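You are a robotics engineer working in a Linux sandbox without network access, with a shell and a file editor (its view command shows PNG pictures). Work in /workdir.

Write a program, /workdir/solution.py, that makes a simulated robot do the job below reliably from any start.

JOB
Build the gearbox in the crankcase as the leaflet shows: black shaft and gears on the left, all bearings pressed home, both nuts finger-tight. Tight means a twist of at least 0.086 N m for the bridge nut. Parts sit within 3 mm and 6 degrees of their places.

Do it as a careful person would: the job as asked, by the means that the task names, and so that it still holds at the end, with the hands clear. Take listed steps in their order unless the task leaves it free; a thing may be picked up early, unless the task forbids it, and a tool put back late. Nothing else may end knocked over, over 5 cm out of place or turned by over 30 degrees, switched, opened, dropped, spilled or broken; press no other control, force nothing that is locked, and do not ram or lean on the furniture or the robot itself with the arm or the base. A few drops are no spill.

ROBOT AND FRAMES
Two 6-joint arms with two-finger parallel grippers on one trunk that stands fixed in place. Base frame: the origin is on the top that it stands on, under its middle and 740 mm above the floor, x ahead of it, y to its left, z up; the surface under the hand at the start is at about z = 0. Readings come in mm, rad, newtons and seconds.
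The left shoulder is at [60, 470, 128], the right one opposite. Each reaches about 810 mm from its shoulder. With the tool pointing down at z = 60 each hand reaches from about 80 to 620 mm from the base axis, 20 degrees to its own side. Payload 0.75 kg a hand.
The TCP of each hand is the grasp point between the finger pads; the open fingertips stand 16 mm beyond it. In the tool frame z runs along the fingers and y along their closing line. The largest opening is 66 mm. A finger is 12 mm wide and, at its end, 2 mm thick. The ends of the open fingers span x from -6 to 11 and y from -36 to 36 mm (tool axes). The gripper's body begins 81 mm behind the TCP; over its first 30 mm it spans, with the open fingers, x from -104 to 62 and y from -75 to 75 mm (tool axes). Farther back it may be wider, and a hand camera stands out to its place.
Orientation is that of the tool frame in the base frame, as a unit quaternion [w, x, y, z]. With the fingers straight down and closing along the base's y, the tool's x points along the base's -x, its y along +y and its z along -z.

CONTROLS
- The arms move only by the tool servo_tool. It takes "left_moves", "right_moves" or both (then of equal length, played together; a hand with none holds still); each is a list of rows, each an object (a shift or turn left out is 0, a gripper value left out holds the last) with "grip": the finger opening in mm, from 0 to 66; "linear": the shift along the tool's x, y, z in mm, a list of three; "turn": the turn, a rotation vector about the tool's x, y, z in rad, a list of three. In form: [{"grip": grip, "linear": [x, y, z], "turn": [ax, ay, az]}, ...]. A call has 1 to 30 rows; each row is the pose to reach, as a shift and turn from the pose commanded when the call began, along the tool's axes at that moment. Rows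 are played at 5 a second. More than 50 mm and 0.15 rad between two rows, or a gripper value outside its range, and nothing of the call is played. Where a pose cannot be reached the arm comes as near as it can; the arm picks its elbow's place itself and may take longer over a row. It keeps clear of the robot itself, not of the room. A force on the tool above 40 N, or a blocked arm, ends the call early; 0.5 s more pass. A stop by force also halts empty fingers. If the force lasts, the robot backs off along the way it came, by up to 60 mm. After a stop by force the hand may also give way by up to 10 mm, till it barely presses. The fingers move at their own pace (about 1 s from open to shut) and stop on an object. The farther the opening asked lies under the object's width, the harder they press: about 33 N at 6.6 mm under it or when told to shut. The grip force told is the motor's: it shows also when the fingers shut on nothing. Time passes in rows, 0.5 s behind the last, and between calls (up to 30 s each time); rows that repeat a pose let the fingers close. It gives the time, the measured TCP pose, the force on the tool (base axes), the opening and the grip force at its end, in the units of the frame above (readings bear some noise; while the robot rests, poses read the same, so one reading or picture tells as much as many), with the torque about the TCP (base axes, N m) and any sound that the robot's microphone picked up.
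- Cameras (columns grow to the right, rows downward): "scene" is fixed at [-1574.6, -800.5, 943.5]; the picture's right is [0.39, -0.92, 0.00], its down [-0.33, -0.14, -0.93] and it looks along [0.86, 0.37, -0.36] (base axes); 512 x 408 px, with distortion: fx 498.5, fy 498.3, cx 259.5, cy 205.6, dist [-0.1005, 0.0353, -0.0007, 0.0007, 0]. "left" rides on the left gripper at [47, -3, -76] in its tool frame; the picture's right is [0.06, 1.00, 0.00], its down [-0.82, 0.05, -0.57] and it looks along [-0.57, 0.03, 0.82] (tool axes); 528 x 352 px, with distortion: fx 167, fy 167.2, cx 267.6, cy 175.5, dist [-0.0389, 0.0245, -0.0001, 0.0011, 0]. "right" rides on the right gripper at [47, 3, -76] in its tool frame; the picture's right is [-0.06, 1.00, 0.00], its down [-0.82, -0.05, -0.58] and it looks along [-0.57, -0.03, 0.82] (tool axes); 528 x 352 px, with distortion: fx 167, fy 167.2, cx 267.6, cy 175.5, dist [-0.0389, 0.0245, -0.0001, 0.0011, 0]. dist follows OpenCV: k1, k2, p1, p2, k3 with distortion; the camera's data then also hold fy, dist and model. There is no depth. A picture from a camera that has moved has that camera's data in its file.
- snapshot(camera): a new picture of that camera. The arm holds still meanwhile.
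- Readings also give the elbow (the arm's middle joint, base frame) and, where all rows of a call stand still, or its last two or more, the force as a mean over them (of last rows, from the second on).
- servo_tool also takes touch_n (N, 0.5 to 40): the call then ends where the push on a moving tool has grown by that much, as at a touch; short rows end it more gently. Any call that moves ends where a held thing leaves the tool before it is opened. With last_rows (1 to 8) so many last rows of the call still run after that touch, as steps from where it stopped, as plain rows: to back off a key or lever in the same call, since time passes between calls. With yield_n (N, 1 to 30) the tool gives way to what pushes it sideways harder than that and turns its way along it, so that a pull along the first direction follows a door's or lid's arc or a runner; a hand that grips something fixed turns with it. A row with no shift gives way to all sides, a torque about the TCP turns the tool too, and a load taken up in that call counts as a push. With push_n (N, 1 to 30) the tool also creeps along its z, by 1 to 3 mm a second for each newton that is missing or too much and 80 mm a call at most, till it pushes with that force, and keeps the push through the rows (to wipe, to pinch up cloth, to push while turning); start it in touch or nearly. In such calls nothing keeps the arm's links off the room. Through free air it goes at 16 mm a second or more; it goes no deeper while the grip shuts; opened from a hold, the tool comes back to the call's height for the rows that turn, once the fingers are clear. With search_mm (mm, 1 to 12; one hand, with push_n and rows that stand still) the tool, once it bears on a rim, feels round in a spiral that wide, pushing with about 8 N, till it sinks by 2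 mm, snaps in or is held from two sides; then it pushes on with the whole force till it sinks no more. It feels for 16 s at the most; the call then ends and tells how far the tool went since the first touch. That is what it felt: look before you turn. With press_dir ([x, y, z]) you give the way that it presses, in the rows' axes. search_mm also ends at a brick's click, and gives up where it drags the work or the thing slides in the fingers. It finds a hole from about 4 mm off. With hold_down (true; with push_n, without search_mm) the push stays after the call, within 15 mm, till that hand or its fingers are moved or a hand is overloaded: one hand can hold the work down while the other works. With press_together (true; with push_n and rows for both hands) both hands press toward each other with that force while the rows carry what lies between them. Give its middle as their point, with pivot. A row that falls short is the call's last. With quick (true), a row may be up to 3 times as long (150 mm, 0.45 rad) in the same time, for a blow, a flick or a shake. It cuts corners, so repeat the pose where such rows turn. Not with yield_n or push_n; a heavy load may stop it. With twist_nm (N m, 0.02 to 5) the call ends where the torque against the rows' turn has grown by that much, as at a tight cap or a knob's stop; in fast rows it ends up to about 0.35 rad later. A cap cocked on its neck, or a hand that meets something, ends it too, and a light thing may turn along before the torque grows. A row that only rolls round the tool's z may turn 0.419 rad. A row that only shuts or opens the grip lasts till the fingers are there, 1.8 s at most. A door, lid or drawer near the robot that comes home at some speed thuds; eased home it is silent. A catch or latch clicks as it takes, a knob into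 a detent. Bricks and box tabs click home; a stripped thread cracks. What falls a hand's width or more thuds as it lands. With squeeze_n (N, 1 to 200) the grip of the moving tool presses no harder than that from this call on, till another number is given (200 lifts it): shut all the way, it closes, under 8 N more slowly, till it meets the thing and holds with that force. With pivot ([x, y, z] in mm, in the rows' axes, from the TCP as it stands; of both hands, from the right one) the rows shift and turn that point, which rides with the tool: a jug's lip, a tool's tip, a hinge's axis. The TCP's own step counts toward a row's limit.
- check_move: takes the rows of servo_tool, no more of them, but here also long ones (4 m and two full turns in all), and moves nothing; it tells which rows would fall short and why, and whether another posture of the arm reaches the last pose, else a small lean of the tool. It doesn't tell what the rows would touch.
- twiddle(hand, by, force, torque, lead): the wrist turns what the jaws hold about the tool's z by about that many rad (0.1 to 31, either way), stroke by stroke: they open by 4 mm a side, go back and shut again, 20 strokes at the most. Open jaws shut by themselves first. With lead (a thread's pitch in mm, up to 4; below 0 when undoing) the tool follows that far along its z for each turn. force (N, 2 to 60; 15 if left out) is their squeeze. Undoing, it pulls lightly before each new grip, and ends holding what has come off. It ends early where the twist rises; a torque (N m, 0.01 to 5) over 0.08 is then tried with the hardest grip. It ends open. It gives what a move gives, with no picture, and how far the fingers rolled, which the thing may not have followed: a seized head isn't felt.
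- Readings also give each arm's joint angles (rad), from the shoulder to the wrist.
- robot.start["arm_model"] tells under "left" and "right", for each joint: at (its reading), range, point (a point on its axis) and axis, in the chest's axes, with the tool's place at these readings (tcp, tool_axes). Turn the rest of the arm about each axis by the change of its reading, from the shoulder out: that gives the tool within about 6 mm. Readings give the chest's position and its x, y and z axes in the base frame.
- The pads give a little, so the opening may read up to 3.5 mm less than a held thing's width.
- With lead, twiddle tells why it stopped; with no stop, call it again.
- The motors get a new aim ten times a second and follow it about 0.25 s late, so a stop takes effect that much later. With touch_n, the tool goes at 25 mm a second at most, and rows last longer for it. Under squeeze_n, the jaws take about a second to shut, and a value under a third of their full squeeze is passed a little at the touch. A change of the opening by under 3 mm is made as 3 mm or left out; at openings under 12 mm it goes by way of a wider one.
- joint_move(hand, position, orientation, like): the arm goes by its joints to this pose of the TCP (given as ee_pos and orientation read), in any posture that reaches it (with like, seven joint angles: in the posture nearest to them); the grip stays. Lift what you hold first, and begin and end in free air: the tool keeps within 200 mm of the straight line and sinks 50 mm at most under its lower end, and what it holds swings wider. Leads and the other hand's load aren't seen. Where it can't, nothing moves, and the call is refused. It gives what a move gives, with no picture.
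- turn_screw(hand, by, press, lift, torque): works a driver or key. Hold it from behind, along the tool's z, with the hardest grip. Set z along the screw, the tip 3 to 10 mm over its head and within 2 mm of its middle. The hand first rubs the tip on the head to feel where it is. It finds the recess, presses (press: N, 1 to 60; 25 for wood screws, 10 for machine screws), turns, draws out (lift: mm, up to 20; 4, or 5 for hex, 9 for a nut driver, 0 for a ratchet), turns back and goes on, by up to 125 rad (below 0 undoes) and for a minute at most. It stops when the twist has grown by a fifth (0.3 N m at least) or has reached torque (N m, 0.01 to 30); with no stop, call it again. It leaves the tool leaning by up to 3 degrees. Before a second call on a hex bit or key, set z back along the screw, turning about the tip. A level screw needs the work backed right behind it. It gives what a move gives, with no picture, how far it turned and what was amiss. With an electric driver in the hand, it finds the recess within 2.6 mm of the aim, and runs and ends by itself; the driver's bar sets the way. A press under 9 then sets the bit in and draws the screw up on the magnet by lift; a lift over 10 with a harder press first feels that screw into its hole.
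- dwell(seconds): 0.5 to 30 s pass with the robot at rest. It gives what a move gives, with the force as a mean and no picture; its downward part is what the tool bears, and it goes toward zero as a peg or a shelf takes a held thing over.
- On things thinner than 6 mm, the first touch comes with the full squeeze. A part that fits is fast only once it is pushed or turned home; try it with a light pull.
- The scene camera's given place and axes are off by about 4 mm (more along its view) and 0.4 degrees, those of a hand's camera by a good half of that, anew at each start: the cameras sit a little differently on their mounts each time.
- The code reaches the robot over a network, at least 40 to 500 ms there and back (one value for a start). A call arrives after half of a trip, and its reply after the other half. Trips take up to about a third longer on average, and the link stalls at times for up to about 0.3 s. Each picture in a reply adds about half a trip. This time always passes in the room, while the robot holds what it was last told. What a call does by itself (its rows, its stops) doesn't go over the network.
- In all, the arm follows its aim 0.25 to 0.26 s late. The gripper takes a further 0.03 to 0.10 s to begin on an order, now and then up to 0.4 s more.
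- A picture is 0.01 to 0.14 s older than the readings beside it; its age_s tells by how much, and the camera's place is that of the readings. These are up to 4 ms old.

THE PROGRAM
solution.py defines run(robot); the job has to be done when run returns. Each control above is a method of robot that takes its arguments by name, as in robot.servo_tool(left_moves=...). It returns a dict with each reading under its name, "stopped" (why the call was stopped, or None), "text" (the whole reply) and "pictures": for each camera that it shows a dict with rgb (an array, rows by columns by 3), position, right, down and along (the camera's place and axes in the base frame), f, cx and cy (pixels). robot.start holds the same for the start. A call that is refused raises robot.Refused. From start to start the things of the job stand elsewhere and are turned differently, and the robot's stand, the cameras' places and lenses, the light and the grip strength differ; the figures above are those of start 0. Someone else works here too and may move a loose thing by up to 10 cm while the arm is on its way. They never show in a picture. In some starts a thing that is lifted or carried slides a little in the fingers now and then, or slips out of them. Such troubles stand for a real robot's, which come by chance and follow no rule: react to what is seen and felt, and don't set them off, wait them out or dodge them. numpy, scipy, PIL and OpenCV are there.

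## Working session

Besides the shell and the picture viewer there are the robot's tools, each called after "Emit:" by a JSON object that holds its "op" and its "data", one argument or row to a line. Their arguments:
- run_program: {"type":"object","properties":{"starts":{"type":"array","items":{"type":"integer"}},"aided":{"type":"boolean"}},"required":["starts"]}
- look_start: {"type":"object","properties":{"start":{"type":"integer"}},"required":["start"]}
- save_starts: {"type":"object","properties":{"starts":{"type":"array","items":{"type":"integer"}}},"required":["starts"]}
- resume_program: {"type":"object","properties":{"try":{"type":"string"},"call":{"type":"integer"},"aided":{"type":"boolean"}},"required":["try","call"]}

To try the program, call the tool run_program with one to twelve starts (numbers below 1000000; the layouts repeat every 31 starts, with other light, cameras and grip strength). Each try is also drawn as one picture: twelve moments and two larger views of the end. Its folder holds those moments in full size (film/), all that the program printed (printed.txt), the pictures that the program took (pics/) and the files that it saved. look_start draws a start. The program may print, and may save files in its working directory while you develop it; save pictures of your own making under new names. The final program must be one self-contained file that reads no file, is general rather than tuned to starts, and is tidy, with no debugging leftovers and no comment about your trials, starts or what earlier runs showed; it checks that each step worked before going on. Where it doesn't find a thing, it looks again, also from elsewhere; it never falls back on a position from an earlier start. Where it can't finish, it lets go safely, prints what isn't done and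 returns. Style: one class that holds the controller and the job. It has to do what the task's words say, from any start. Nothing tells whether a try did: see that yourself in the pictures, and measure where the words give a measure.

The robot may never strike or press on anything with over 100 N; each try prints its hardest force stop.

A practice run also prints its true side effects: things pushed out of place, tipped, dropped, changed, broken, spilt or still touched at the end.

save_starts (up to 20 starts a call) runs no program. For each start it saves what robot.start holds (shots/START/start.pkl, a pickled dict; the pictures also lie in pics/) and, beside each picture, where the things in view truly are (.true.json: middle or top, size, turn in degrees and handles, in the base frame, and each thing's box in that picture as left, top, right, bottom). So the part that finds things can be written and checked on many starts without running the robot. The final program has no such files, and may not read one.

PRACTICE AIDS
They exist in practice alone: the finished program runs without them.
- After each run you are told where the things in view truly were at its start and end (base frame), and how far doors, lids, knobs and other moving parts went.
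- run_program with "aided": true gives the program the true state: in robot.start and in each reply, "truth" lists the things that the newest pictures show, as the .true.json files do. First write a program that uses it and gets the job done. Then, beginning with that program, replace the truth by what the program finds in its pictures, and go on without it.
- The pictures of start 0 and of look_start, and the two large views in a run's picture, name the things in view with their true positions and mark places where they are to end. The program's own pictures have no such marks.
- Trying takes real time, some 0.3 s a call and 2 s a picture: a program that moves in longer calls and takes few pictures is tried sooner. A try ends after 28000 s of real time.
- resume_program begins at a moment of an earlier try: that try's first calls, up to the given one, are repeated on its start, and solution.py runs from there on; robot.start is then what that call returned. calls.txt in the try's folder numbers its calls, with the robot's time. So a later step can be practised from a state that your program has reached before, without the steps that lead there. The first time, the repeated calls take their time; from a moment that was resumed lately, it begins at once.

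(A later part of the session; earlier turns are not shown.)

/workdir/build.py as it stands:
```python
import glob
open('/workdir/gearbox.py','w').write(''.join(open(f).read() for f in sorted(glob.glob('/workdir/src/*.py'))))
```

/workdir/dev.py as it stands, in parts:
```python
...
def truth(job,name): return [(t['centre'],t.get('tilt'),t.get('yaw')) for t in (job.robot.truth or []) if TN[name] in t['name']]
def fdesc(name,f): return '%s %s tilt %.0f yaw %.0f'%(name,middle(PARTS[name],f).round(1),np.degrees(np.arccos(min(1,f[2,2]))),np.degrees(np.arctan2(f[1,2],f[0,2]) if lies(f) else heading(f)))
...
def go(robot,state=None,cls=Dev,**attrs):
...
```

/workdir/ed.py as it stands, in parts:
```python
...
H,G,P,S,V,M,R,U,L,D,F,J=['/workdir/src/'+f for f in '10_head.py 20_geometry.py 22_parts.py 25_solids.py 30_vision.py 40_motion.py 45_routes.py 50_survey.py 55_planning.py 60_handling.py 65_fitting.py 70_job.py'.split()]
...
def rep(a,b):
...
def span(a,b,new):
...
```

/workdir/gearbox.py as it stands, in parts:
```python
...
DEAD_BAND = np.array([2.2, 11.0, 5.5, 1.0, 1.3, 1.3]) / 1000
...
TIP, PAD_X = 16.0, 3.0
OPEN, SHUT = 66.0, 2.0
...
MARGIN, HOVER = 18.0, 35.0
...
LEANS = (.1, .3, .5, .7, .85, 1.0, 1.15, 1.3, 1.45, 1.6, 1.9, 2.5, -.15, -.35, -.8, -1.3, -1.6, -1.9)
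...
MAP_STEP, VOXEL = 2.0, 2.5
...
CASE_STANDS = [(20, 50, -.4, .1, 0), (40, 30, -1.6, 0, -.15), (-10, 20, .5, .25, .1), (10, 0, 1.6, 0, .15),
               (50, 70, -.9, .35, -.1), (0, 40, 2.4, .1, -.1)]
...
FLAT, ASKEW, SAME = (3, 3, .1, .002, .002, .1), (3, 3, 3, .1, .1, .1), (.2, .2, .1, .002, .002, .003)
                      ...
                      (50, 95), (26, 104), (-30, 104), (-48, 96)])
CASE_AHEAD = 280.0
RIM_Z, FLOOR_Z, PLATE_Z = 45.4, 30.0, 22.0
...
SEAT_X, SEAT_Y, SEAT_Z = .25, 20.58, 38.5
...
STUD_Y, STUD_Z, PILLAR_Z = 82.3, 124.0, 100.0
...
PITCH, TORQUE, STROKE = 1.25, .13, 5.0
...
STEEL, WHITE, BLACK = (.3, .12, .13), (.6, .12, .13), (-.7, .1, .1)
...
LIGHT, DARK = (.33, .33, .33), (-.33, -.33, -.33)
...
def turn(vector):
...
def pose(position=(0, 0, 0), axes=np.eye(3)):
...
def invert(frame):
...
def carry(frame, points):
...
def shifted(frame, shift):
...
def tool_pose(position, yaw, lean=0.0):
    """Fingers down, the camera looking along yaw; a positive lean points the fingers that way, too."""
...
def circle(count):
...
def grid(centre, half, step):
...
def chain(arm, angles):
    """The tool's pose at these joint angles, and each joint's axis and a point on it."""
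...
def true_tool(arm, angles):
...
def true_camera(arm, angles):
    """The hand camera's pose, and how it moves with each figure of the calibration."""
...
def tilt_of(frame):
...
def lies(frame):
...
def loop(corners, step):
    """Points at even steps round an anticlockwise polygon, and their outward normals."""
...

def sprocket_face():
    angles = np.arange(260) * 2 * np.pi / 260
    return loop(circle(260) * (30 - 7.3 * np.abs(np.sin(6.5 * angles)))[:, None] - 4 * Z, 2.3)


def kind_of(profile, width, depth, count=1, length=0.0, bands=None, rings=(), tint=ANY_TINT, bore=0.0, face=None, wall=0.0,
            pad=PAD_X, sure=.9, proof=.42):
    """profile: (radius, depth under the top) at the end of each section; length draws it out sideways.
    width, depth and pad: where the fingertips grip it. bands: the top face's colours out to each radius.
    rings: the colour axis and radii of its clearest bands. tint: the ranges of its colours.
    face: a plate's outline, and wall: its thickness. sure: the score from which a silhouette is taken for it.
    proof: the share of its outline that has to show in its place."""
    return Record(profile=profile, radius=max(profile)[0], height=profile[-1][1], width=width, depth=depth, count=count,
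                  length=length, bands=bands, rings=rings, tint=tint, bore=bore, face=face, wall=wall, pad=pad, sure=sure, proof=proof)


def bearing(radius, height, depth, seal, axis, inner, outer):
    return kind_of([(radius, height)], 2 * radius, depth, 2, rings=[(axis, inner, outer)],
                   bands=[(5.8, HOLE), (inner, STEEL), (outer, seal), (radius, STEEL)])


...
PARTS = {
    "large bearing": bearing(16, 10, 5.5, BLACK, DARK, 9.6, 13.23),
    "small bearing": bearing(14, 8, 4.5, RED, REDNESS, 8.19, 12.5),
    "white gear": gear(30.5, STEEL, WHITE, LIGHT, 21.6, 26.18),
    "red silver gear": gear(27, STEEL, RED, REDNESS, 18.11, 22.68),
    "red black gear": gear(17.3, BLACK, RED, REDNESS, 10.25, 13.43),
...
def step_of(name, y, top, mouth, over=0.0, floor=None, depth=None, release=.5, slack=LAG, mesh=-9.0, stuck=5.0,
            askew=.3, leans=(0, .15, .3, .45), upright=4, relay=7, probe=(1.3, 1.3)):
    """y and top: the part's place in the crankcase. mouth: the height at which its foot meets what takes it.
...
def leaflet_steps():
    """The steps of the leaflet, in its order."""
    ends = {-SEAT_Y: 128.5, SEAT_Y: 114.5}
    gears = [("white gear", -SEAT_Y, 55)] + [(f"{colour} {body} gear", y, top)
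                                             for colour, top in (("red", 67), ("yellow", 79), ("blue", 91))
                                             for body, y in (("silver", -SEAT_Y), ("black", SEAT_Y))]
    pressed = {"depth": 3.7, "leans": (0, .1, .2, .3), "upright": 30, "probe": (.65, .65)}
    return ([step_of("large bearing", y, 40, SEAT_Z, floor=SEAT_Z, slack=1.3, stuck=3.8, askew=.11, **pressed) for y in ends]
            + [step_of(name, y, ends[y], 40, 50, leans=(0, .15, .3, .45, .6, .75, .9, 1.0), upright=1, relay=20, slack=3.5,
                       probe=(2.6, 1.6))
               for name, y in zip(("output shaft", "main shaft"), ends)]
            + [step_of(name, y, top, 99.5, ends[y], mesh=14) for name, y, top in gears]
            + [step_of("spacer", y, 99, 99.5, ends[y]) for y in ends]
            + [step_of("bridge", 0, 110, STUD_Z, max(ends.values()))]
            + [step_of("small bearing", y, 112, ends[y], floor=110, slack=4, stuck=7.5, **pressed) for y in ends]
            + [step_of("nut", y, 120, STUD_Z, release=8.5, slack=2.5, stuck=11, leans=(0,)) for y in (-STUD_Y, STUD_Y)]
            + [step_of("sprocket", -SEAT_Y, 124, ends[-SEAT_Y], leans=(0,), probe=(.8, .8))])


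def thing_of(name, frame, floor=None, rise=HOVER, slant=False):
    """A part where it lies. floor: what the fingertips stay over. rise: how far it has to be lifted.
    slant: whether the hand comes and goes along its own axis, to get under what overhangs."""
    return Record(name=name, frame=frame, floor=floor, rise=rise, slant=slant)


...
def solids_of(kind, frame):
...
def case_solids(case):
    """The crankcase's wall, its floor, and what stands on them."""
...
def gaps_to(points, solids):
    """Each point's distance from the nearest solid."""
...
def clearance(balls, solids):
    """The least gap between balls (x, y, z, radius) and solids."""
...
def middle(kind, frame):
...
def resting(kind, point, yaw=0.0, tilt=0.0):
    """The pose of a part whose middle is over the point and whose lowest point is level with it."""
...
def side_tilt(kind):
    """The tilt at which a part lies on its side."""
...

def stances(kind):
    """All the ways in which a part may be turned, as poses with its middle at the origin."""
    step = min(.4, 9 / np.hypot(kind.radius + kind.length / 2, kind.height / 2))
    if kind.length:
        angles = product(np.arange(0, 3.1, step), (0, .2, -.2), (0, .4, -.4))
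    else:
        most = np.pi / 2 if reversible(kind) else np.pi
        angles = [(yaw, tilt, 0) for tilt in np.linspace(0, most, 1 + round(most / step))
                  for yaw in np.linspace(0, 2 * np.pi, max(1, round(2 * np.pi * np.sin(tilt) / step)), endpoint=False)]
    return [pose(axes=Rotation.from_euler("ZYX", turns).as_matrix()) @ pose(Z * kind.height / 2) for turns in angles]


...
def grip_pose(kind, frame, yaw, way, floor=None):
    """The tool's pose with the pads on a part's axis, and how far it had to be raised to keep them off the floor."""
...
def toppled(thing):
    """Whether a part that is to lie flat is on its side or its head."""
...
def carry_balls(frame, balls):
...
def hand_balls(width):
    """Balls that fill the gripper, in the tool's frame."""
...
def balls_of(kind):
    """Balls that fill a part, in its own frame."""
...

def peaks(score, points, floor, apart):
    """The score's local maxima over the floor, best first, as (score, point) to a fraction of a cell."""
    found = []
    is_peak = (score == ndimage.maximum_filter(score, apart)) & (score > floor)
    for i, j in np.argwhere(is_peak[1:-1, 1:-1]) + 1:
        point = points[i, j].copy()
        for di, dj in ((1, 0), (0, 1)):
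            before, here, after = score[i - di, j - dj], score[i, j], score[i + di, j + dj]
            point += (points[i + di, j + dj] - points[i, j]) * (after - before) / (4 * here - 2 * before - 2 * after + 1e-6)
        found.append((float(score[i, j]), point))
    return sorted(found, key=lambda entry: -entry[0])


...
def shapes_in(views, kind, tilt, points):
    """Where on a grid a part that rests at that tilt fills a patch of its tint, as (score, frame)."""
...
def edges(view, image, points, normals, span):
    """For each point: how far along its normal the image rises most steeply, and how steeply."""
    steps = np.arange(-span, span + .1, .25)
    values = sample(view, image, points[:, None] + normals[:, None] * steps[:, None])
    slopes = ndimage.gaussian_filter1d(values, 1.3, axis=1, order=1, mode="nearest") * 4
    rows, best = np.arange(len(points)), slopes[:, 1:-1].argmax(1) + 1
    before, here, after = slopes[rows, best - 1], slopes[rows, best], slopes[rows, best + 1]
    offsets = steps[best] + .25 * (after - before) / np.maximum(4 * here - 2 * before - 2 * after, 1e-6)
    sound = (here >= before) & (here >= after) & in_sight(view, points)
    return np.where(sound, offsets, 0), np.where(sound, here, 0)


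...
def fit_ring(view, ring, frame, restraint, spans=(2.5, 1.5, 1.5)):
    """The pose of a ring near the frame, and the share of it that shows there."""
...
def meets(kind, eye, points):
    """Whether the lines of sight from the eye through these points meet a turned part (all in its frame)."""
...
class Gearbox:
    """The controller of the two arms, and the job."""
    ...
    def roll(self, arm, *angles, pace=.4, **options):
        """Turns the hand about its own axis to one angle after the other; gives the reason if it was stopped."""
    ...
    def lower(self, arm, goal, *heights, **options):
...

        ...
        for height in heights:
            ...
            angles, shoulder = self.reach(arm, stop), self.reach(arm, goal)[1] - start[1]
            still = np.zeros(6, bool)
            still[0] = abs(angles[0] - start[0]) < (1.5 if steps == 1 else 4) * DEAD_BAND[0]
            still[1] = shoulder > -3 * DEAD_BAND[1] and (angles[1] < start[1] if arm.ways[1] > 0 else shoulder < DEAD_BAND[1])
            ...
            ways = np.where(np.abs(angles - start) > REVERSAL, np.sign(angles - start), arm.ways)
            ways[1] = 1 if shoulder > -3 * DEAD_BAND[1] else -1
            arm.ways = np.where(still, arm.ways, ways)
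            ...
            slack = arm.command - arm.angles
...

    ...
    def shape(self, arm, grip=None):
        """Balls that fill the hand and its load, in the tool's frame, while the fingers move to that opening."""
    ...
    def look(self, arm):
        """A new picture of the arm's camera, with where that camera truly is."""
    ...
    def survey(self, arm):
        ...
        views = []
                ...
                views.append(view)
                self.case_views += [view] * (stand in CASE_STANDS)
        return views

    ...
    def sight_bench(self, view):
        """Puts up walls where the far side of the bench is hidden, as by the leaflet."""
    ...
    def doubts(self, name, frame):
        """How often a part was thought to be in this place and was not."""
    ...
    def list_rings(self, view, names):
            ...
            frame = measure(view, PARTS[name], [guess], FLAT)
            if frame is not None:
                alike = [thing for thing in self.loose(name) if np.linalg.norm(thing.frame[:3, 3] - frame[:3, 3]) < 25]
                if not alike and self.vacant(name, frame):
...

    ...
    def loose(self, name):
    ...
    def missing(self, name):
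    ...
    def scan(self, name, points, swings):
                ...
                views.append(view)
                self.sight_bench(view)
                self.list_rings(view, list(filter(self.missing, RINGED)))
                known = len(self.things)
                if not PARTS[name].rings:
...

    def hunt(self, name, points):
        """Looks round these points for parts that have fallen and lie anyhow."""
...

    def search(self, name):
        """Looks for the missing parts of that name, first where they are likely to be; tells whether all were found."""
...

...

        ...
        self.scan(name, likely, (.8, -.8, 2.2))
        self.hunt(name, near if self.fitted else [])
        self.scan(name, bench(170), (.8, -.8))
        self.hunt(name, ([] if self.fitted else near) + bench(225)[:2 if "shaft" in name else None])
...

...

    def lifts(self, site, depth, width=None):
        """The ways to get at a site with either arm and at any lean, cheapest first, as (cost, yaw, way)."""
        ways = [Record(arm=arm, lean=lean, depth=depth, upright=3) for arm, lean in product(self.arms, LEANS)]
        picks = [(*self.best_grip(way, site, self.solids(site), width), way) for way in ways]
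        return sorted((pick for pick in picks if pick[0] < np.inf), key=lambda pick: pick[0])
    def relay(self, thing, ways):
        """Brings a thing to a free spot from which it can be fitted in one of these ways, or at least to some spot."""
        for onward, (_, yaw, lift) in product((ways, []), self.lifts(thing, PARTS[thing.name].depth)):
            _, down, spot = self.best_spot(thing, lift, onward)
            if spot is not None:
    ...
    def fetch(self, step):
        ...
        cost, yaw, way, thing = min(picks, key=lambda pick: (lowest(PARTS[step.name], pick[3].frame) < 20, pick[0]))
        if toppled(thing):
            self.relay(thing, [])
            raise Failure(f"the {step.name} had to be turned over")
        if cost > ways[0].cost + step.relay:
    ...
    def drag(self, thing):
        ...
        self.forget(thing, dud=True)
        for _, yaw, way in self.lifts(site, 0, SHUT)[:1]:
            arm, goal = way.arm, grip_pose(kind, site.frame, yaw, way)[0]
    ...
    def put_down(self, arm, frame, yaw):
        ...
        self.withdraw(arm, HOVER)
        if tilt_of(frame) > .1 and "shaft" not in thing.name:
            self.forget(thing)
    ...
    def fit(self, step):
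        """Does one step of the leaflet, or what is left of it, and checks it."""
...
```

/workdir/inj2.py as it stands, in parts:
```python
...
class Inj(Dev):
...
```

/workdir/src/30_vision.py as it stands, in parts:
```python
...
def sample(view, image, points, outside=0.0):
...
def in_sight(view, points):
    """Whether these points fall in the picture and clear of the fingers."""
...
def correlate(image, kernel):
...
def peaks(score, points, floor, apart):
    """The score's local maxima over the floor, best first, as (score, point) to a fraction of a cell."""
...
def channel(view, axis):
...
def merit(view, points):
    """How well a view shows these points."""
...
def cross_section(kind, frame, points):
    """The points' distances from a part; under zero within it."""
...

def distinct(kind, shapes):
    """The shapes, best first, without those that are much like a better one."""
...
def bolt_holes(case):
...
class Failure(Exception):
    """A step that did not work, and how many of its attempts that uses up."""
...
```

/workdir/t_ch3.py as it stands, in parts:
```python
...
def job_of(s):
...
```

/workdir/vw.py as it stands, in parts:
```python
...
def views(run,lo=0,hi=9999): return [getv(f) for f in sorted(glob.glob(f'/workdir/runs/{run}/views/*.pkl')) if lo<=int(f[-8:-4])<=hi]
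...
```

View /workdir/v/a.png

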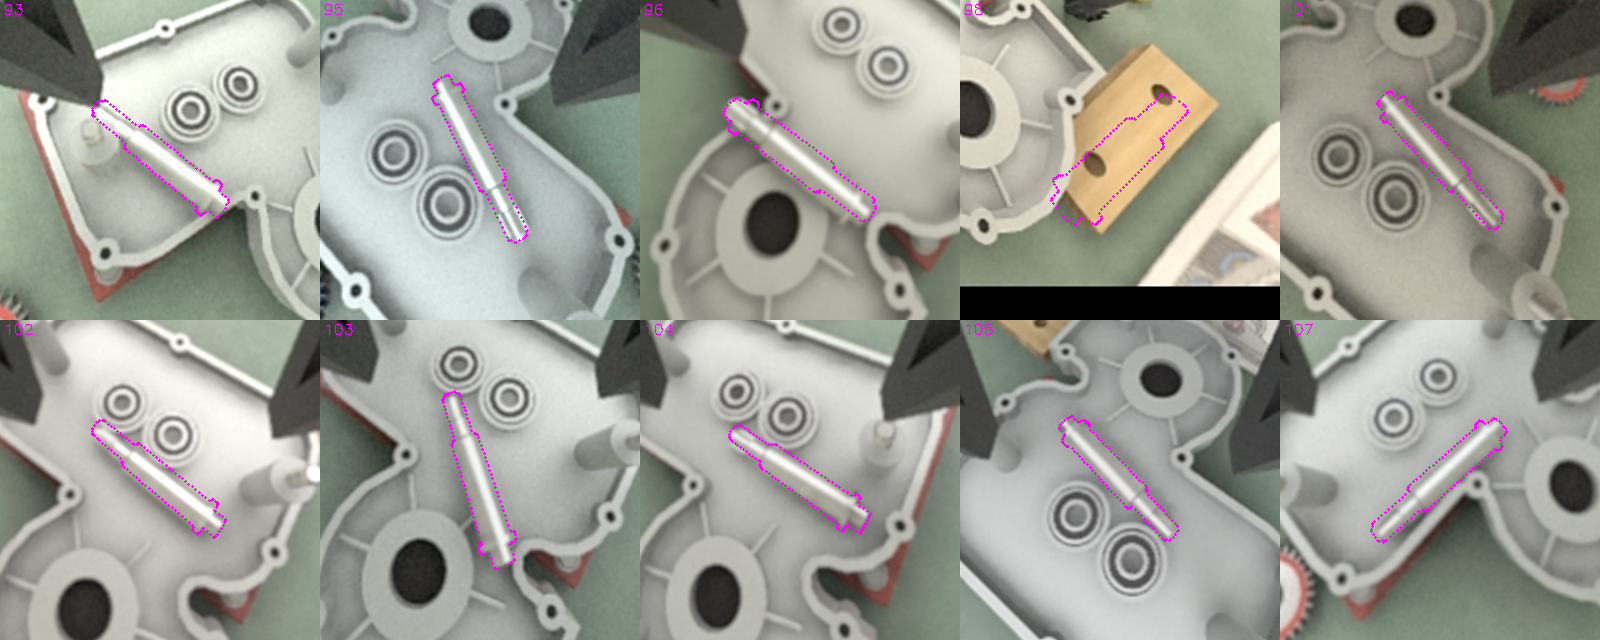

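```bash
cd /workdir && cat > e2.py <<'EOF'
from ed import *
rep('''def distinct(kind, shapes):''','''def brightening(pairs, points):
    """How much brighter these points are in the later view of each pair than in the earlier one, from -1 to 1."""
    total, weight = np.zeros((2,) + points.shape[:-1], np.float32)
    for before, after in pairs:
        old, new = (np.log(sample(view, channel(view, LIGHT), points).clip(0) + 20) for view in (before, after))
        worth = merit(after, points) * in_sight(before, points)
        total += worth * np.clip((new - old - np.median((new - old)[worth > 0])) / .2, -1, 1)
        weight += worth
    return total / (weight + 1e-6)


def streaks_in(image, kind, points):
    """Where on a grid a shaft lies that shows as a gleam between its shadows, as (score, point, yaw)."""
    found = []
    for yaw in np.arange(72) * np.pi / 36:
        stance = resting(kind, 0 * Z, yaw, np.pi / 2)
        cuts = cross_section(kind, stance, grid(middle(kind, stance), kind.height / 2 + 10, MAP_STEP))
        inside, around = cuts < -2, (cuts > 0) & (cuts < 5)
        score = correlate(image, inside / inside.sum() - around / around.sum())
        found += [(value, point, yaw) for value, point in peaks(score, points, .3, 13)]
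    return sorted(found, key=lambda entry: -entry[0])


def distinct(kind, shapes):''')
rep('''def thing_of(name, frame, floor=None, rise=HOVER, slant=False):
    """A part where it lies. floor: what the fingertips stay over. rise: how far it has to be lifted.
    slant: whether the hand comes and goes along its own axis, to get under what overhangs."""
    return Record(name=name, frame=frame, floor=floor, rise=rise, slant=slant)
''','''def thing_of(name, frame, floor=None, rise=HOVER, slant=False, vague=False):
    """A part where it lies. floor: what the fingertips stay over. rise: how far it has to be lifted.
    slant: whether the hand comes and goes along its own axis, to get under what overhangs.
    vague: whether its outline does not show there, so that it may lie the other way round."""
    return Record(name=name, frame=frame, floor=floor, rise=rise, slant=slant, vague=vague)
''')
rep('''def stances(kind):''','''def bedded(kind, point, yaw, solids):
    """The lowest pose of a shaft that lies over a point of the crankcase's floor, across whatever stands there."""
    frames = [resting(kind, (*point[:2], FLOOR_Z + up), yaw, side_tilt(kind) + tilt)
              for up in range(0, 20, 2) for tilt in (0, .1, -.1, .2, -.2)]
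    return min(frames, key=lambda frame: middle(kind, frame)[2]
               - 3 * min(0, 2 + clearance(carry_balls(frame, balls_of(kind)), solids)))


def stances(kind):''')
rep('''                self.case_views += [view] * (stand in CASE_STANDS)
''','')
rep('''            self.sight_bench(view)
        bench = grid((350''','''            self.sight_bench(view)
        self.case_views = sorted(views, key=lambda view: -merit(view, bolt_holes(self.case)).sum())[:12]
        bench = grid((350''')
rep('''    def search(self, name):''','''    def compare(self, name):
        """Looks for a steel shaft in the crankcase, whose colour it has, by taking the survey's views anew."""
        pairs = [(view, self.look(view.arm)) for view in sorted(self.case_views, key=lambda view: view.arm.sign)
                 if self.travel(view.arm, true_tool(view.arm, view.angles), grip=OPEN, room=10)]
        kind, points, case = PARTS[name], grid(carry(self.case, (45, 0, RIM_Z - 2)), 150, MAP_STEP), case_solids(self.case)
        fitted = [body for thing in self.fitted for body in solids_of(PARTS[thing.name], thing.frame)]
        bare = (gaps_to(points - 18 * Z, case) < 10) & (gaps_to(points - 8 * Z, fitted) > 2)
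        for _, point, yaw in streaks_in(brightening(pairs, points) * bare, kind, points)[:1]:
            self.things.append(thing_of(name, bedded(kind, point, yaw, case + fitted), rise=55, slant=True, vague=True))

    def search(self, name):''')
rep('''        self.hunt(name, near if self.fitted else [])
''','''        if name == "output shaft" and self.fitted and self.missing(name):
            self.compare(name)
        self.hunt(name, near if self.fitted else [])
''')
rep('''        if toppled(thing):
            self.relay(thing, [])
            raise Failure(f"the {step.name} had to be turned over")''','''        if toppled(thing) or thing.vague:
            self.relay(thing, ways * thing.vague)
            raise Failure(f"the {step.name} had to be laid down anew")''')
rep('''        if frame is not None:
            thing.frame, goal = frame, grip_pose(kind, frame, yaw, way, thing.floor)[0]''','''        if frame is not None and not thing.vague:
            thing.frame, goal = frame, grip_pose(kind, frame, yaw, way, thing.floor)[0]''')
rep('''        if tilt_of(frame) > .1 and "shaft" not in thing.name:''','''        if thing.vague or tilt_of(frame) > .1 and "shaft" not in thing.name:''')
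EOF
python3 e2.py && python3 build.py && cat > t_ch5.py <<'EOF'
from t_ch3 import *
kind=PARTS['output shaft']; ims=[]
for s in S+(94,):
    P,case,T=pairs(s); t=[t for t in T if 'output' in t['name']][0]; job=job_of(s); t0=time.process_time()
    true=np.array(t['centre'])-(276,round(case[1,3]/50)*50,0)
    job.case_views=[a for a,b in P]; nxt={}; job.things=[t for t in job.things if t.name!='output shaft']
    def travel(arm,goal,**k): nxt['v']=[b for a,b in P if np.allclose(true_tool(a.arm,a.angles),goal)][0]; return True
    job.travel=travel; job.look=lambda arm:nxt['v']
    si=streaks_in; sc=[]
    def spy(*a): r=si(*a); sc.extend(r); return r
    gearbox.streaks_in=spy; job.compare('output shaft')
    print(s,'true',true,t['tilt'],'%.0fs'%(time.process_time()-t0),'scores %.2f / %.2f'%(sc[0][0] if sc else 0,max([v for v,p,y in sc if np.linalg.norm(p-sc[0][1])>50]+[0])))
    for th in job.loose('output shaft'):
        f=th.frame; print('    ',carry(invert(case),middle(kind,f))-true,'tilt %.0f'%np.degrees(tilt_of(f)),[(d,[(round(float(c),1),w.arm.side[0],w.lean) for c,y,w in job.lifts(th,d)[:2]]) for d in(46,36,61)])
EOF
python3 t_ch5.py
```

```text
93 true [ 16. -53.  43.] 99 1s scores 0.76 / 0.00
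     [-0.36 -0.26  1.  ] tilt 98 [(46, [(6.6, 'l', -1.9)]), (36, []), (61, [(4.7, 'l', -1.9), (4.8, 'l', 1.9)])]
95 true [ 32. -17.  39.] 92 1s scores 0.86 / 0.00
     [-0.86 -0.93  0.2 ] tilt 92 [(46, []), (36, []), (61, [(4.7, 'l', 1.45), (5.0, 'l', 1.6)])]
96 true [76. 17. 46.] 83 1s scores 1.13 / 0.36
     [0.76 2.45 0.46] tilt 103 [(46, [(5.2, 'l', -1.9), (5.7, 'l', 1.9)]), (36, [(11.9, 'l', -1.9), (12.3, 'l', 1.9)]), (61, [(4.6, 'l', -1.9), (4.7, 'l', -1.6)])]
98 true [ 10. -11.  49.] 77 1s scores 0.33 / 0.32
     [139.79  91.82  -9.8 ] tilt 92 [(46, []), (36, []), (61, [])]
101 true [ 33. -28.  39.] 92 1s scores 0.97 / 0.00
     [-0.55 -0.35  0.2 ] tilt 92 [(46, [(28.4, 'l', 1.6), (28.7, 'l', -1.6)]), (36, [(27.2, 'l', 1.6), (28.2, 'l', -1.6)]), (61, [(12.0, 'l', -1.9), (12.7, 'l', 1.6)])]
102 true [29. 24. 39.] 92 1s scores 1.01 / 0.31
     [-0.94 -0.82  0.2 ] tilt 92 [(46, []), (36, []), (61, [(17.3, 'l', 1.6), (17.6, 'l', -1.6)])]
103 true [49. 27. 41.] 97 1s scores 1.01 / 0.33
     [ 0.13 -0.23 -1.8 ] tilt 92 [(46, [(3.9, 'l', 1.6), (4.7, 'l', 1.45)]), (36, [(4.1, 'l', 1.6), (5.0, 'l', 1.45)]), (61, [(4.2, 'l', 1.45), (4.8, 'l', 1.9)])]
104 true [29. 40. 39.] 92 1s scores 0.96 / 0.00
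     [-0.48  0.3   0.2 ] tilt 92 [(46, [(29.6, 'r', -1.6), (30.1, 'r', 1.6)]), (36, []), (61, [(4.4, 'r', -1.3), (6.7, 'r', 1.45)])]
105 true [33. 16. 39.] 92 1s scores 0.97 / 0.00
     [-0.68  0.19  0.2 ] tilt 92 [(46, [(27.8, 'l', 1.6), (28.3, 'l', -1.6)]), (36, [(17.9, 'l', 1.45), (19.4, 'l', -1.3)]), (61, [(14.1, 'l', 1.6), (14.3, 'l', -1.6)])]
107 true [ 48. -24.  39.] 92 1s scores 1.19 / 0.33
     [-0.58 -0.77  0.2 ] tilt 92 [(46, []), (36, []), (61, [])]
94 true [  0. -21.  80.] 0 0s scores 0.00 / 0.00
```

```bash
cd /workdir && cat > e2.py <<'EOF'
from ed import *
rep('''        bare = (gaps_to(points - 18 * Z, case) < 10) & (gaps_to(points - 8 * Z, fitted) > 2)
        for _, point, yaw in streaks_in(brightening(pairs, points) * bare, kind, points)[:1]:
            self.things.append(thing_of(name, bedded(kind, point, yaw, case + fitted), rise=55, slant=True, vague=True))
''','''        bare = (gaps_to(points - 18 * Z, case) < 4) & (gaps_to(points - 8 * Z, fitted) > 2)
        for _, point, yaw in streaks_in(brightening(pairs, points) * bare, kind, points):
            frame = bedded(kind, point, yaw, case + fitted)
            if self.doubts(name, frame) < 2:
                self.things.append(thing_of(name, frame, rise=55, slant=True, vague=True))
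                return
''')
rep('''    def lifts(self, site, depth, width=None):
        """The ways to get at a site with either arm and at any lean, cheapest first, as (cost, yaw, way)."""
        ways = [Record(arm=arm, lean=lean, depth=depth, upright=3) for arm, lean in product(self.arms, LEANS)]
''','''    def lifts(self, site, depths, width=None):
        """The ways to get at a site with either arm and at any lean, cheapest first, as (cost, yaw, way)."""
        ways = [Record(arm=arm, lean=lean, depth=depth, upright=3) for arm, lean, depth in product(self.arms, LEANS, depths)]
''')
rep('''        for onward, (_, yaw, lift) in product((ways, []), self.lifts(thing, PARTS[thing.name].depth)):
''','''        depths = np.add(PARTS[thing.name].depth, (0, 14, -10) if thing.slant and "shaft" in thing.name else (0,))
        for onward, (_, yaw, lift) in product((ways, []), self.lifts(thing, depths)):
''')
rep('self.lifts(site, 0, SHUT)','self.lifts(site, [0], SHUT)')
EOF
python3 e2.py && python3 build.py && sed -i 's/job.lifts(th,d)/job.lifts(th,[d])/; s/in(46,36,61)/in(60,)/' t_ch5.py && python3 t_ch5.py; python3 lint.py; awk 'length>125{print FILENAME": "FNR": "$0}' src/*.py; cat v/sv1.txt | cut -c1-190
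```

```text
93 true [ 16. -53.  43.] 99 1s scores 0.76 / 0.00
     [-0.36 -0.26  1.  ] tilt 98 [(60, [(4.7, 'l', -1.9), (4.8, 'l', 1.9)])]
95 true [ 32. -17.  39.] 92 1s scores 0.86 / 0.00
     [-0.86 -0.93  0.2 ] tilt 92 [(60, [(4.7, 'l', 1.45), (4.8, 'l', 1.6)])]
96 true [76. 17. 46.] 83 1s scores 1.15 / 0.31
     [0.78 2.73 0.46] tilt 103 [(60, [(3.8, 'l', -1.9), (4.2, 'l', 1.9)])]
98 true [ 10. -11.  49.] 77 1s scores 0.32 / 0.00
     [ 4.63 -0.7  -2.54] tilt 103 [(60, [(4.4, 'r', 1.9), (4.7, 'r', -1.9)])]
101 true [ 33. -28.  39.] 92 1s scores 0.97 / 0.00
     [-0.55 -0.35  0.2 ] tilt 92 [(60, [(14.0, 'l', -1.9), (14.4, 'l', 1.6)])]
102 true [29. 24. 39.] 92 1s scores 1.01 / 0.31
     [-0.94 -0.82  0.2 ] tilt 92 [(60, [(18.1, 'l', -1.6), (18.7, 'l', 1.6)])]
103 true [49. 27. 41.] 97 1s scores 1.01 / 0.38
     [ 0.13 -0.23 -1.8 ] tilt 92 [(60, [(4.3, 'l', 1.45), (4.5, 'l', 1.9)])]
104 true [29. 40. 39.] 92 1s scores 0.96 / 0.00
     [-0.48  0.3   0.2 ] tilt 92 [(60, [(4.5, 'r', -1.3), (5.6, 'r', 1.45)])]
105 true [33. 16. 39.] 92 1s scores 0.97 / 0.00
     [-0.68  0.19  0.2 ] tilt 92 [(60, [(14.1, 'l', 1.9), (15.9, 'l', 1.6)])]
107 true [ 48. -24.  39.] 92 1s scores 1.19 / 0.33
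     [-0.58 -0.77  0.2 ] tilt 92 [(60, [])]
94 true [  0. -21.  80.] 0 0s scores 0.00 / 0.00
unknown methods set() unused set()
long lines 18 lines 2092
src/10_head.py: 37: PROBES = [(0, 0), (0, 0), (1, 0), (-1, 0), (0, 1), (0, -1), (2, 0), (-2, 0), (1.2, 1.2), (-1.2, -1.2), (1.2, -1.2), (-1.2, 1.2)]
src/10_head.py: 62: CASE_WALL = np.array([(-59, 80), (-59, -75), (-48, -97), (-30, -104), (32, -104), (50, -96), (60, -75), (60, -14), (100, -23),
src/10_head.py: 67: CASE_SLABS = [(0, 0, PLATE_Z, 2, 132, 224), (0, 0, FLOOR_Z, 20, 80, 168), (107, 88, FLOOR_Z, 2, 55, 42), (70, 30, FLOOR_Z, 2, 30, 80)]
src/22_parts.py: 13:     rims = np.vstack([circle(48) * radius + X * side * x for x, radius in ((SEAT_Y, 20.7), (STUD_Y, 11)) for side in (1, -1)])
src/22_parts.py: 31:                   length=length, bands=bands, rings=rings, tint=tint, bore=bore, face=face, wall=wall, pad=pad, sure=sure, proof=proof)
src/22_parts.py: 41:     return kind_of([(radius, 12)], 2 * radius, 8, bands=bands, rings=[(axis, inner, outer)] + [(axis, 8.6, outer)] * (paint == WHITE))
src/30_vision.py: 207:         if all(np.linalg.norm(middle(kind, frame) - middle(kind, other)) > 10 + kind.height / 4 or frame[:3, 2] @ other[:3, 2] < .5
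src/30_vision.py: 457:             scores = [prominence(view, image, kind, shifted(stance, centre), tile - centre) for view, image in zip(views, images)]
src/40_motion.py: 24:                       sense=np.sign(np.dot(model["axis"][6], model["tool_axes"][2])), tip=TIP * Z, ways=np.zeros(6), steps=0, fix=pose(), midline=0.0)
src/40_motion.py: 109:             still[1] = shoulder > -3 * DEAD_BAND[1] and (angles[1] < start[1] if arm.ways[1] > 0 else shoulder < DEAD_BAND[1])
src/45_routes.py: 25:         return np.vstack([hand_balls(width) for width in np.linspace(grip, arm.width, 1 + int((abs(grip - arm.width) + 17) / 20))])
src/50_survey.py: 13:         view = Record(arm=arm, angles=arm.angles, width=arm.width, camera=true_camera(arm, arm.angles)[0], lens=lens, rgb=rgb,
src/52_finding.py: 82:                 goal = tool_pose(point, np.arctan2(y, x), lean + more) @ pose(axes=turn(X * roll) @ turn(-Z * (swing + turned)))
src/55_planning.py: 13:             gap = clearance(np.vstack([carry_balls(shifted(goal, out * up), hand) for up in np.arange(0, site.rise, 15)]), solids)
src/55_planning.py: 17:             cost = 20 / (gap + .5) + way.upright * np.arccos(min(1, -goal[2, 2])) ** 2 + .1 * lift ** 2 if gap > 0 else np.inf
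src/55_planning.py: 64:         A shaft is laid on its side where the grip allows it. A toppled part is turned a good way back and will fall the rest."""
src/60_handling.py: 23:         for height in (*np.arange(depth + 8, thing.rise - 15, 15)[:0:-1], depth + 8, *np.linspace(depth + 2, 0, 2 + int(depth / 15))):
src/65_fitting.py: 104:             stopped = self.roll(arm, 2.5, pace=.1, twist_nm=TORQUE) if seated else self.roll(arm, STROKE, twist_nm=TORQUE / 2)
  0 ( 0) boar 1.13/0.00 brid 1.32/0.75 spro 1.34/0.00 main 1.24/0.71 outp 1.23/0.45 spac 1.25/0.39 nut 1.21/0.72 
  1 ( 1) boar 1.28/0.83 brid 1.39/0.64 spro 1.15/0.00 main 1.28/0.48 outp 1.14/0.57 spac 1.42/0.00 nut 1.22/0.80 
  2 ( 2) boar 1.42/0.77 brid 1.42/0.63 spro 1.39/0.00 main 1.22/0.48 outp 1.12/0.45 spac 1.43/0.00 nut 1.26/0.70 
  3 ( 3) boar 1.30/0.00 brid 1.32/0.77 spro 1.22/0.48 main 1.24/0.58 outp 1.15/0.61 spac 0.94/0.50 nut 1.22/0.67 ['yellow silver gear']
  4 ( 4) boar 1.24/0.86 brid 1.29/0.67 spro 1.39/0.00 main 1.12/0.82 outp 1.10/0.51 spac 1.24/0.00 nut 1.39/0.80 
  5 ( 5) boar 1.30/1.08 brid 1.32/0.65 spro 1.35/0.00 main 1.25/0.48 outp 1.08/0.55 spac 1.14/0.58 nut 1.36/0.79 ['blue silver gear']
  6 ( 6) boar 1.30/0.78 brid 1.41/0.70 spro 1.41/0.39 main 1.21/0.62 outp 1.12/0.56 spac 1.35/0.59 nut 1.43/0.84 
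  7 ( 7) boar 1.27/0.71 brid 1.17/0.64 spro 1.04/0.00 main 1.21/0.47 outp 1.10/0.00 spac 1.08/0.00 nut 1.34/0.76 
  8 ( 8) boar 1.34/0.86 brid 1.27/0.83 spro 1.31/0.00 main 1.21/0.46 outp 1.15/0.57 spac 1.29/0.60 nut 1.37/0.79 
  9 ( 9) boar 1.30/0.00 brid 1.41/0.59 spro 1.21/0.00 main 1.18/0.51 outp 1.09/0.53 spac 1.13/0.52 nut 1.30/0.85 
 10 (10) boar 1.32/0.70 brid 1.31/0.67 spro 1.42/0.00 main 1.14/0.47 outp 1.18/0.41 spac 1.24/0.00 nut 1.31/0.73 
 11 (11) boar 1.26/0.00 brid 1.32/0.78 spro 1.40/0.00 main 1.13/0.49 outp 1.19/0.00 spac 1.37/0.50 nut 1.36/0.84 
```

```bash
cd /workdir && cat > e2.py <<'EOF'
from ed import *
rep('''(2, 0), (-2, 0), (1.2, 1.2), (-1.2, -1.2), (1.2, -1.2), (-1.2, 1.2)]''','''(2, 0), (-2, 0),
          (1.2, 1.2), (-1.2, -1.2), (1.2, -1.2), (-1.2, 1.2)]''')
span('CASE_WALL = np','CASE_AHEAD =','''CASE_WALL = np.array([(-59, 80), (-59, -75), (-48, -97), (-30, -104), (32, -104), (50, -96), (60, -75), (60, -14),
                      (100, -23), (130, -17), (150, -2), (160, 32), (150, 60), (135, 80), (135, 109), (80, 109),
                      (81, 80), (66, 72), (50, 95), (26, 104), (-30, 104), (-48, 96)])
''')
rep('''(0, 0, FLOOR_Z, 20, 80, 168), (107,''','''(0, 0, FLOOR_Z, 20, 80, 168),
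              (107,''')
span('    rims = np.vstack([circle(48)','def sprocket_face','''    rims, holes = ([circle(48) * radius + X * side * x for x, radius in zip((SEAT_Y, STUD_Y), sizes) for side in (1, -1)]
                   for sizes in ((20.7, 11), (14, 4.1)))
    rims = np.vstack(rims)
    return np.vstack([loop(rims[ConvexHull(rims[:, :2]).vertices], 5)] + [loop(hole[::-1], 2.5) for hole in holes])


''')
span('    return Record(profile=profile','def bearing(','''    return Record(profile=profile, radius=max(profile)[0], height=profile[-1][1], width=width, depth=depth,
                  count=count, length=length, bands=bands, rings=rings, tint=tint, bore=bore, face=face, wall=wall,
                  pad=pad, sure=sure, proof=proof)


''')
rep('''    return kind_of([(radius, 12)], 2 * radius, 8, bands=bands, rings=[(axis, inner, outer)] + [(axis, 8.6, outer)] * (paint == WHITE))
''','''    rings = [(axis, inner, outer)] + [(axis, 8.6, outer)] * (paint == WHITE)
    return kind_of([(radius, 12)], 2 * radius, 8, bands=bands, rings=rings)
''')
rep('''        if all(np.linalg.norm(middle(kind, frame) - middle(kind, other)) > 10 + kind.height / 4 or frame[:3, 2] @ other[:3, 2] < .5
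               for other in kept):''','''        if all(np.linalg.norm(middle(kind, frame) - middle(kind, other)) > 10 + kind.height / 4
               or frame[:3, 2] @ other[:3, 2] < .5 for other in kept):''')
rep('''shifted(stance, centre), tile - centre) for view, image in zip(views, images)]''','''shifted(stance, centre), tile - centre)
                      for view, image in zip(views, images)]''')
rep('''model["tool_axes"][2])), tip=TIP * Z, ways=np.zeros(6), steps=0, fix=pose(), midline=0.0)''','''model["tool_axes"][2])), tip=TIP * Z,
                      ways=np.zeros(6), steps=0, fix=pose(), midline=0.0)''')
rep('''            still = np.zeros(6, bool)
''','''            still, sinking = np.zeros(6, bool), shoulder > -3 * DEAD_BAND[1]
''')
rep('''still[1] = shoulder > -3 * DEAD_BAND[1] and (''','''still[1] = sinking and (''')
rep('''ways[1] = 1 if shoulder > -3 * DEAD_BAND[1] else -1''','''ways[1] = 1 if sinking else -1''')
rep('''        return np.vstack([hand_balls(width) for width in np.linspace(grip, arm.width, 1 + int((abs(grip - arm.width) + 17) / 20))])
''','''        widths = np.linspace(grip, arm.width, 1 + int((abs(grip - arm.width) + 17) / 20))
        return np.vstack([hand_balls(width) for width in widths])
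''')
rep('''camera=true_camera(arm, arm.angles)[0], lens=lens, rgb=rgb,
                      colours=''','''camera=true_camera(arm, arm.angles)[0],
                      lens=lens, rgb=rgb, colours=''')
rep('''                goal = tool_pose(point, np.arctan2(y, x), lean + more) @ pose(axes=turn(X * roll) @ turn(-Z * (swing + turned)))
''','''                wrist = pose(axes=turn(X * roll) @ turn(-Z * (swing + turned)))
                goal = tool_pose(point, np.arctan2(y, x), lean + more) @ wrist
''')
rep('''            gap = clearance(np.vstack([carry_balls(shifted(goal, out * up), hand) for up in np.arange(0, site.rise, 15)]), solids)
''','''            passing = [carry_balls(shifted(goal, out * up), hand) for up in np.arange(0, site.rise, 15)]
            gap = clearance(np.vstack(passing), solids)
''')
rep('''            cost = 20 / (gap + .5) + way.upright * np.arccos(min(1, -goal[2, 2])) ** 2 + .1 * lift ** 2 if gap > 0 else np.inf
''','''            lean = np.arccos(min(1, -goal[2, 2]))
            cost = 20 / (gap + .5) + way.upright * lean ** 2 + .1 * lift ** 2 if gap > 0 else np.inf
''')
rep('''where the grip allows it. A toppled part''','''where the grip allows it.
        A toppled part''')
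rep('''        for height in (*np.arange(depth + 8, thing.rise - 15, 15)[:0:-1], depth + 8, *np.linspace(depth + 2, 0, 2 + int(depth / 15))):
''','''        far, near = np.arange(depth + 23, thing.rise - 15, 15)[::-1], np.linspace(depth + 2, 0, 2 + int(depth / 15))
        for height in (*far, depth + 8, *near):
''')
rep('''            stopped = self.roll(arm, 2.5, pace=.1, twist_nm=TORQUE) if seated else self.roll(arm, STROKE, twist_nm=TORQUE / 2)
''','''            stroke, pace, torque = (2.5, .1, TORQUE) if seated else (STROKE, .4, TORQUE / 2)
            stopped = self.roll(arm, stroke, pace=pace, twist_nm=torque)
''')
EOF
python3 e2.py && python3 build.py && python3 lint.py; awk 'length>120' gearbox.py | wc -l; python3 - <<'EOF'
import importlib.util,numpy as np,glob
src=''.join(open(f).read() for f in sorted(glob.glob('/workdir/src_v8/*.py'))[:4]); d={}; exec(src,d)
import gearbox as g
print(np.abs(d['PARTS']['bridge'].face-g.PARTS['bridge'].face).max(), np.abs(d['CASE_WALL']-g.CASE_WALL).max())
EOF
cat > solution.py <<'EOF'
import sys
sys.path.insert(0,'/workdir')
from inj2 import *
def run(robot): go(robot,cls=Shafts,cap=2000,stop_after='main shaft')
EOF
cat >> inj2.py <<'EOF'
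class Shafts(Inj):
    def insert(s,way,step):
        if s.plan is None: s.rng=np.random.default_rng(int(os.getcwd().split('start')[-1])); s.plan=[('output shaft',-21),('main shaft',21)]
        Inj.insert(s,way,step)
    def compare(s,name):
        n=s.robot.n; Gearbox.compare(s,name); s.L('  compare',n,[fdesc(name,t.frame) for t in s.loose(name)],'TRUE',truth(s,name))
    def drag(s,thing):
        s.L('  drag',fdesc(thing.name,thing.frame)); Gearbox.drag(s,thing)
EOF
tail -n +13 v/sv1.txt | cut -c1-190
```

```text
unknown methods set() unused set()
long lines 0 lines 2106
19
0.0 0
 12 (12) boar 1.30/0.88 brid 1.31/0.62 spro 1.44/0.00 main 1.24/0.56 outp 1.08/0.53 spac 1.19/0.00 nut 1.40/0.71 
 13 (13) boar 1.26/1.08 brid 1.28/0.69 spro 1.35/0.00 main 1.23/0.46 outp 1.25/0.00 spac 1.30/0.80 nut 1.31/0.71 ['yellow black gear']
```

```bash
cd /workdir; ps aux | grep t_sv | head; sleep 120; wc -l v/sv1.txt; awk 'length>120{print FILENAME": "FNR": "$0}' src/*.py
```

```text
agent    15409  0.0  0.0   4320  2648 ?        S    03:14   0:00 grep t_sv
18 v/sv1.txt
src/22_parts.py: 13:     rims, holes = ([circle(48) * radius + X * side * x for x, radius in zip((SEAT_Y, STUD_Y), sizes) for side in (1, -1)]
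src/22_parts.py: 24: def kind_of(profile, width, depth, count=1, length=0.0, bands=None, rings=(), tint=ANY_TINT, bore=0.0, face=None, wall=0.0,
src/22_parts.py: 82:                   slant=False, release=release, slack=slack, stuck=stuck, askew=askew, begun=False, probe=probe, mesh=mesh,
src/22_parts.py: 93:     return ([step_of("large bearing", y, 40, SEAT_Z, floor=SEAT_Z, slack=1.3, stuck=3.8, askew=.11, **pressed) for y in ends]
src/22_parts.py: 94:             + [step_of(name, y, ends[y], 40, 50, leans=(0, .15, .3, .45, .6, .75, .9, 1.0), upright=1, relay=20, slack=3.5,
src/25_solids.py: 67:     drop = max(depth * frame[2, 2] + radius * np.hypot(*frame[2, :2]) for radius, *ends in sections(kind) for depth in ends)
src/25_solids.py: 136:     return offset if np.hypot(*middle(PARTS[step.name], offset)[:2]) < 3 and -3 < offset[2, 3] < step.entry + 4 else None
src/30_vision.py: 67:             point += (points[i + di, j + dj] - points[i, j]) * (after - before) / (4 * here - 2 * before - 2 * after + 1e-6)
src/30_vision.py: 289:     return marks[~meets(kind, eye, marks[:, :3] + .3 * marks[:, 3:]) & ~meets(kind, eye, marks[:, :3] + 2 * marks[:, 3:])]
src/30_vision.py: 331:     offsets = steps[best] + np.clip(.25 * (after - before) / np.maximum(4 * here - 2 * before - 2 * after, 1e-6), -.3, .3)
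src/30_vision.py: 394:             fitted, share = max((fit_ring(views[0], ring, frame, restraint) for ring in kind.rings), key=lambda fit: fit[1])
src/45_routes.py: 48:             gaps, places = np.array([gap(posture) for posture in path]), np.array([chain(arm, at)[0][:2, 3] for at in path])
src/52_finding.py: 45:             yield ASKEW, [shape for raised in (0, .25) for shape in shapes_in(views, kind, side_tilt(kind) - raised, points)]
src/52_finding.py: 158:         kind, points, case = PARTS[name], grid(carry(self.case, (45, 0, RIM_Z - 2)), 150, MAP_STEP), case_solids(self.case)
src/55_planning.py: 16:                 passing = [carry_balls(shifted(site.frame, out * up), balls_of(kind)) for up in np.arange(12, site.rise, 8)]
src/55_planning.py: 84:         ways = [Record(arm=arm, lean=lean, depth=depth, upright=3) for arm, lean, depth in product(self.arms, LEANS, depths)]
src/65_fitting.py: 75:         """Presses a part down with both fingertips; a tilted one with one of them on its high side. Gives its new offset."""
src/65_fitting.py: 81:         if self.travel(arm, shifted(goal, Z * 25), grip=SHUT if "shaft" in step.name else np.clip(kind.width - 10, 18, 26)):
src/65_fitting.py: 88:         """Runs a nut down its stud, stroke by stroke, till it withstands the torque twice running. Gives its new offset."""
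```

```bash
cd /workdir && cat > e2.py <<'EOF'
from ed import *
rep('''    rims, holes = ([circle(48) * radius + X * side * x for x, radius in zip((SEAT_Y, STUD_Y), sizes) for side in (1, -1)]
                   for sizes in ((20.7, 11), (14, 4.1)))
    rims = np.vstack(rims)
''','''    centres = np.outer((SEAT_Y, -SEAT_Y, STUD_Y, -STUD_Y), X)
    rims = np.vstack([centre + circle(48) * radius for centre, radius in zip(centres, (20.7, 20.7, 11, 11))])
    holes = [centre + circle(48) * radius for centre, radius in zip(centres, (14, 14, 4.1, 4.1))]
''')
rep('''face=None, wall=0.0,
            pad=''','''face=None,
            wall=0.0, pad=''')
rep('''probe=probe, mesh=mesh,
                  leans=''','''probe=probe,
                  mesh=mesh, leans=''')
span('''    return ([step_of("large bearing"''','''            + [step_of(name, y, top, 99.5''','''    tall = {"leans": (0, .15, .3, .45, .6, .75, .9, 1.0), "upright": 1, "relay": 20, "probe": (2.6, 1.6)}
    return ([step_of("large bearing", y, 40, SEAT_Z, floor=SEAT_Z, slack=1.3, stuck=3.8, askew=.11, **pressed)
             for y in ends]
            + [step_of(name, y, ends[y], 40, 50, slack=3.5, **tall)
               for name, y in zip(("output shaft", "main shaft"), ends)]
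''')
rep('''np.hypot(*frame[2, :2]) for radius, *ends in''','''np.hypot(*frame[2, :2])
               for radius, *ends in''')
rep('''    return offset if np.hypot(*middle(PARTS[step.name], offset)[:2]) < 3 and -3 < offset[2, 3] < step.entry + 4 else None
''','''    aside = np.hypot(*middle(PARTS[step.name], offset)[:2])
    return offset if aside < 3 and -3 < offset[2, 3] < step.entry + 4 else None
''')
rep('''def peaks(score, points, floor, apart):''','''def summit(before, here, after):
    """How far from the middle one of three values the parabola through them peaks."""
    return (after - before) / np.maximum(4 * here - 2 * before - 2 * after, 1e-6)


def peaks(score, points, floor, apart):''')
rep('''            before, here, after = score[i - di, j - dj], score[i, j], score[i + di, j + dj]
            point += (points[i + di, j + dj] - points[i, j]) * (after - before) / (4 * here - 2 * before - 2 * after + 1e-6)
''','''            step = points[i + di, j + dj] - points[i, j]
            point += step * summit(score[i - di, j - dj], score[i, j], score[i + di, j + dj])
''')
rep('''steps[best] + .25 * (after - before) / np.maximum(4 * here - 2 * before - 2 * after, 1e-6)''','''steps[best] + .25 * summit(before, here, after)''')
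rep('''np.clip(.25 * (after - before) / np.maximum(4 * here - 2 * before - 2 * after, 1e-6), -.3, .3)''','''np.clip(.25 * summit(before, here, after), -.3, .3)''')
rep('''    return marks[~meets(kind, eye, marks[:, :3] + .3 * marks[:, 3:]) & ~meets(kind, eye, marks[:, :3] + 2 * marks[:, 3:])]
''','''    near, far = (meets(kind, eye, marks[:, :3] + beside * marks[:, 3:]) for beside in (.3, 2))
    return marks[~near & ~far]
''')
rep('''            fitted, share = max((fit_ring(views[0], ring, frame, restraint) for ring in kind.rings), key=lambda fit: fit[1])
''','''            rings = [fit_ring(views[0], ring, frame, restraint) for ring in kind.rings]
            fitted, share = max(rings, key=lambda fit: fit[1])
''')
rep('''            gaps, places = np.array([gap(posture) for posture in path]), np.array([chain(arm, at)[0][:2, 3] for at in path])
''','''            gaps = np.array([gap(posture) for posture in path])
            places = np.array([chain(arm, posture)[0][:2, 3] for posture in path])
''')
rep('''            yield ASKEW, [shape for raised in (0, .25) for shape in shapes_in(views, kind, side_tilt(kind) - raised, points)]
''','''            tilts = side_tilt(kind) - np.array([0, .25])
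            yield ASKEW, [shape for tilt in tilts for shape in shapes_in(views, kind, tilt, points)]
''')
rep('''        kind, points, case = PARTS[name], grid(carry(self.case, (45, 0, RIM_Z - 2)), 150, MAP_STEP), case_solids(self.case)
''','''        kind, case = PARTS[name], case_solids(self.case)
        points = grid(carry(self.case, (45, 0, RIM_Z - 2)), 150, MAP_STEP)
''')
rep('''balls_of(kind)) for up in np.arange(12, site.rise, 8)]''','''balls_of(kind))
                           for up in np.arange(12, site.rise, 8)]''')
rep('''depth=depth, upright=3) for arm, lean, depth''','''depth=depth, upright=3)
                for arm, lean, depth''')
rep('''"""Presses a part down with both fingertips; a tilted one with one of them on its high side. Gives its new offset."""''','''"""Presses a part down with both fingertips, one of them on its high side. Gives its new offset."""''')
rep('''        if self.travel(arm, shifted(goal, Z * 25), grip=SHUT if "shaft" in step.name else np.clip(kind.width - 10, 18, 26)):
''','''        width = SHUT if "shaft" in step.name else np.clip(kind.width - 10, 18, 26)
        if self.travel(arm, shifted(goal, Z * 25), grip=width):
''')
rep('''"""Runs a nut down its stud, stroke by stroke, till it withstands the torque twice running. Gives its new offset."""''','''"""Runs a nut down its stud, stroke by stroke, till it twice withstands the torque. Gives its new offset."""''')
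EOF
python3 e2.py && python3 build.py && python3 lint.py; awk 'length>120' gearbox.py; python3 - <<'EOF'
import importlib.util,numpy as np,glob
src=''.join(open(f).read() for f in sorted(glob.glob('/workdir/src_v8/*.py'))[:4]); d={}; exec(src,d)
import gearbox as g
print(np.abs(d['PARTS']['bridge'].face-g.PARTS['bridge'].face).max())
for a,b in zip(d['leaflet_steps'](),g.leaflet_steps()):
    print([k for k in vars(a) if not np.array_equal(getattr(a,k),getattr(b,k))],end='')
EOF
python3 t_ch5.py | head -4
```

```text
unknown methods set() unused set()
long lines 0 lines 2122
0.0
[][][][][][][][][][][][][][][][][][][]93 true [ 16. -53.  43.] 99 1s scores 0.76 / 0.00
     [-0.36 -0.26  1.  ] tilt 98 [(60, [(4.7, 'l', -1.9), (4.8, 'l', 1.9)])]
95 true [ 32. -17.  39.] 92 1s scores 0.86 / 0.00
     [-0.86 -0.93  0.2 ] tilt 92 [(60, [(4.7, 'l', 1.45), (4.8, 'l', 1.6)])]
```

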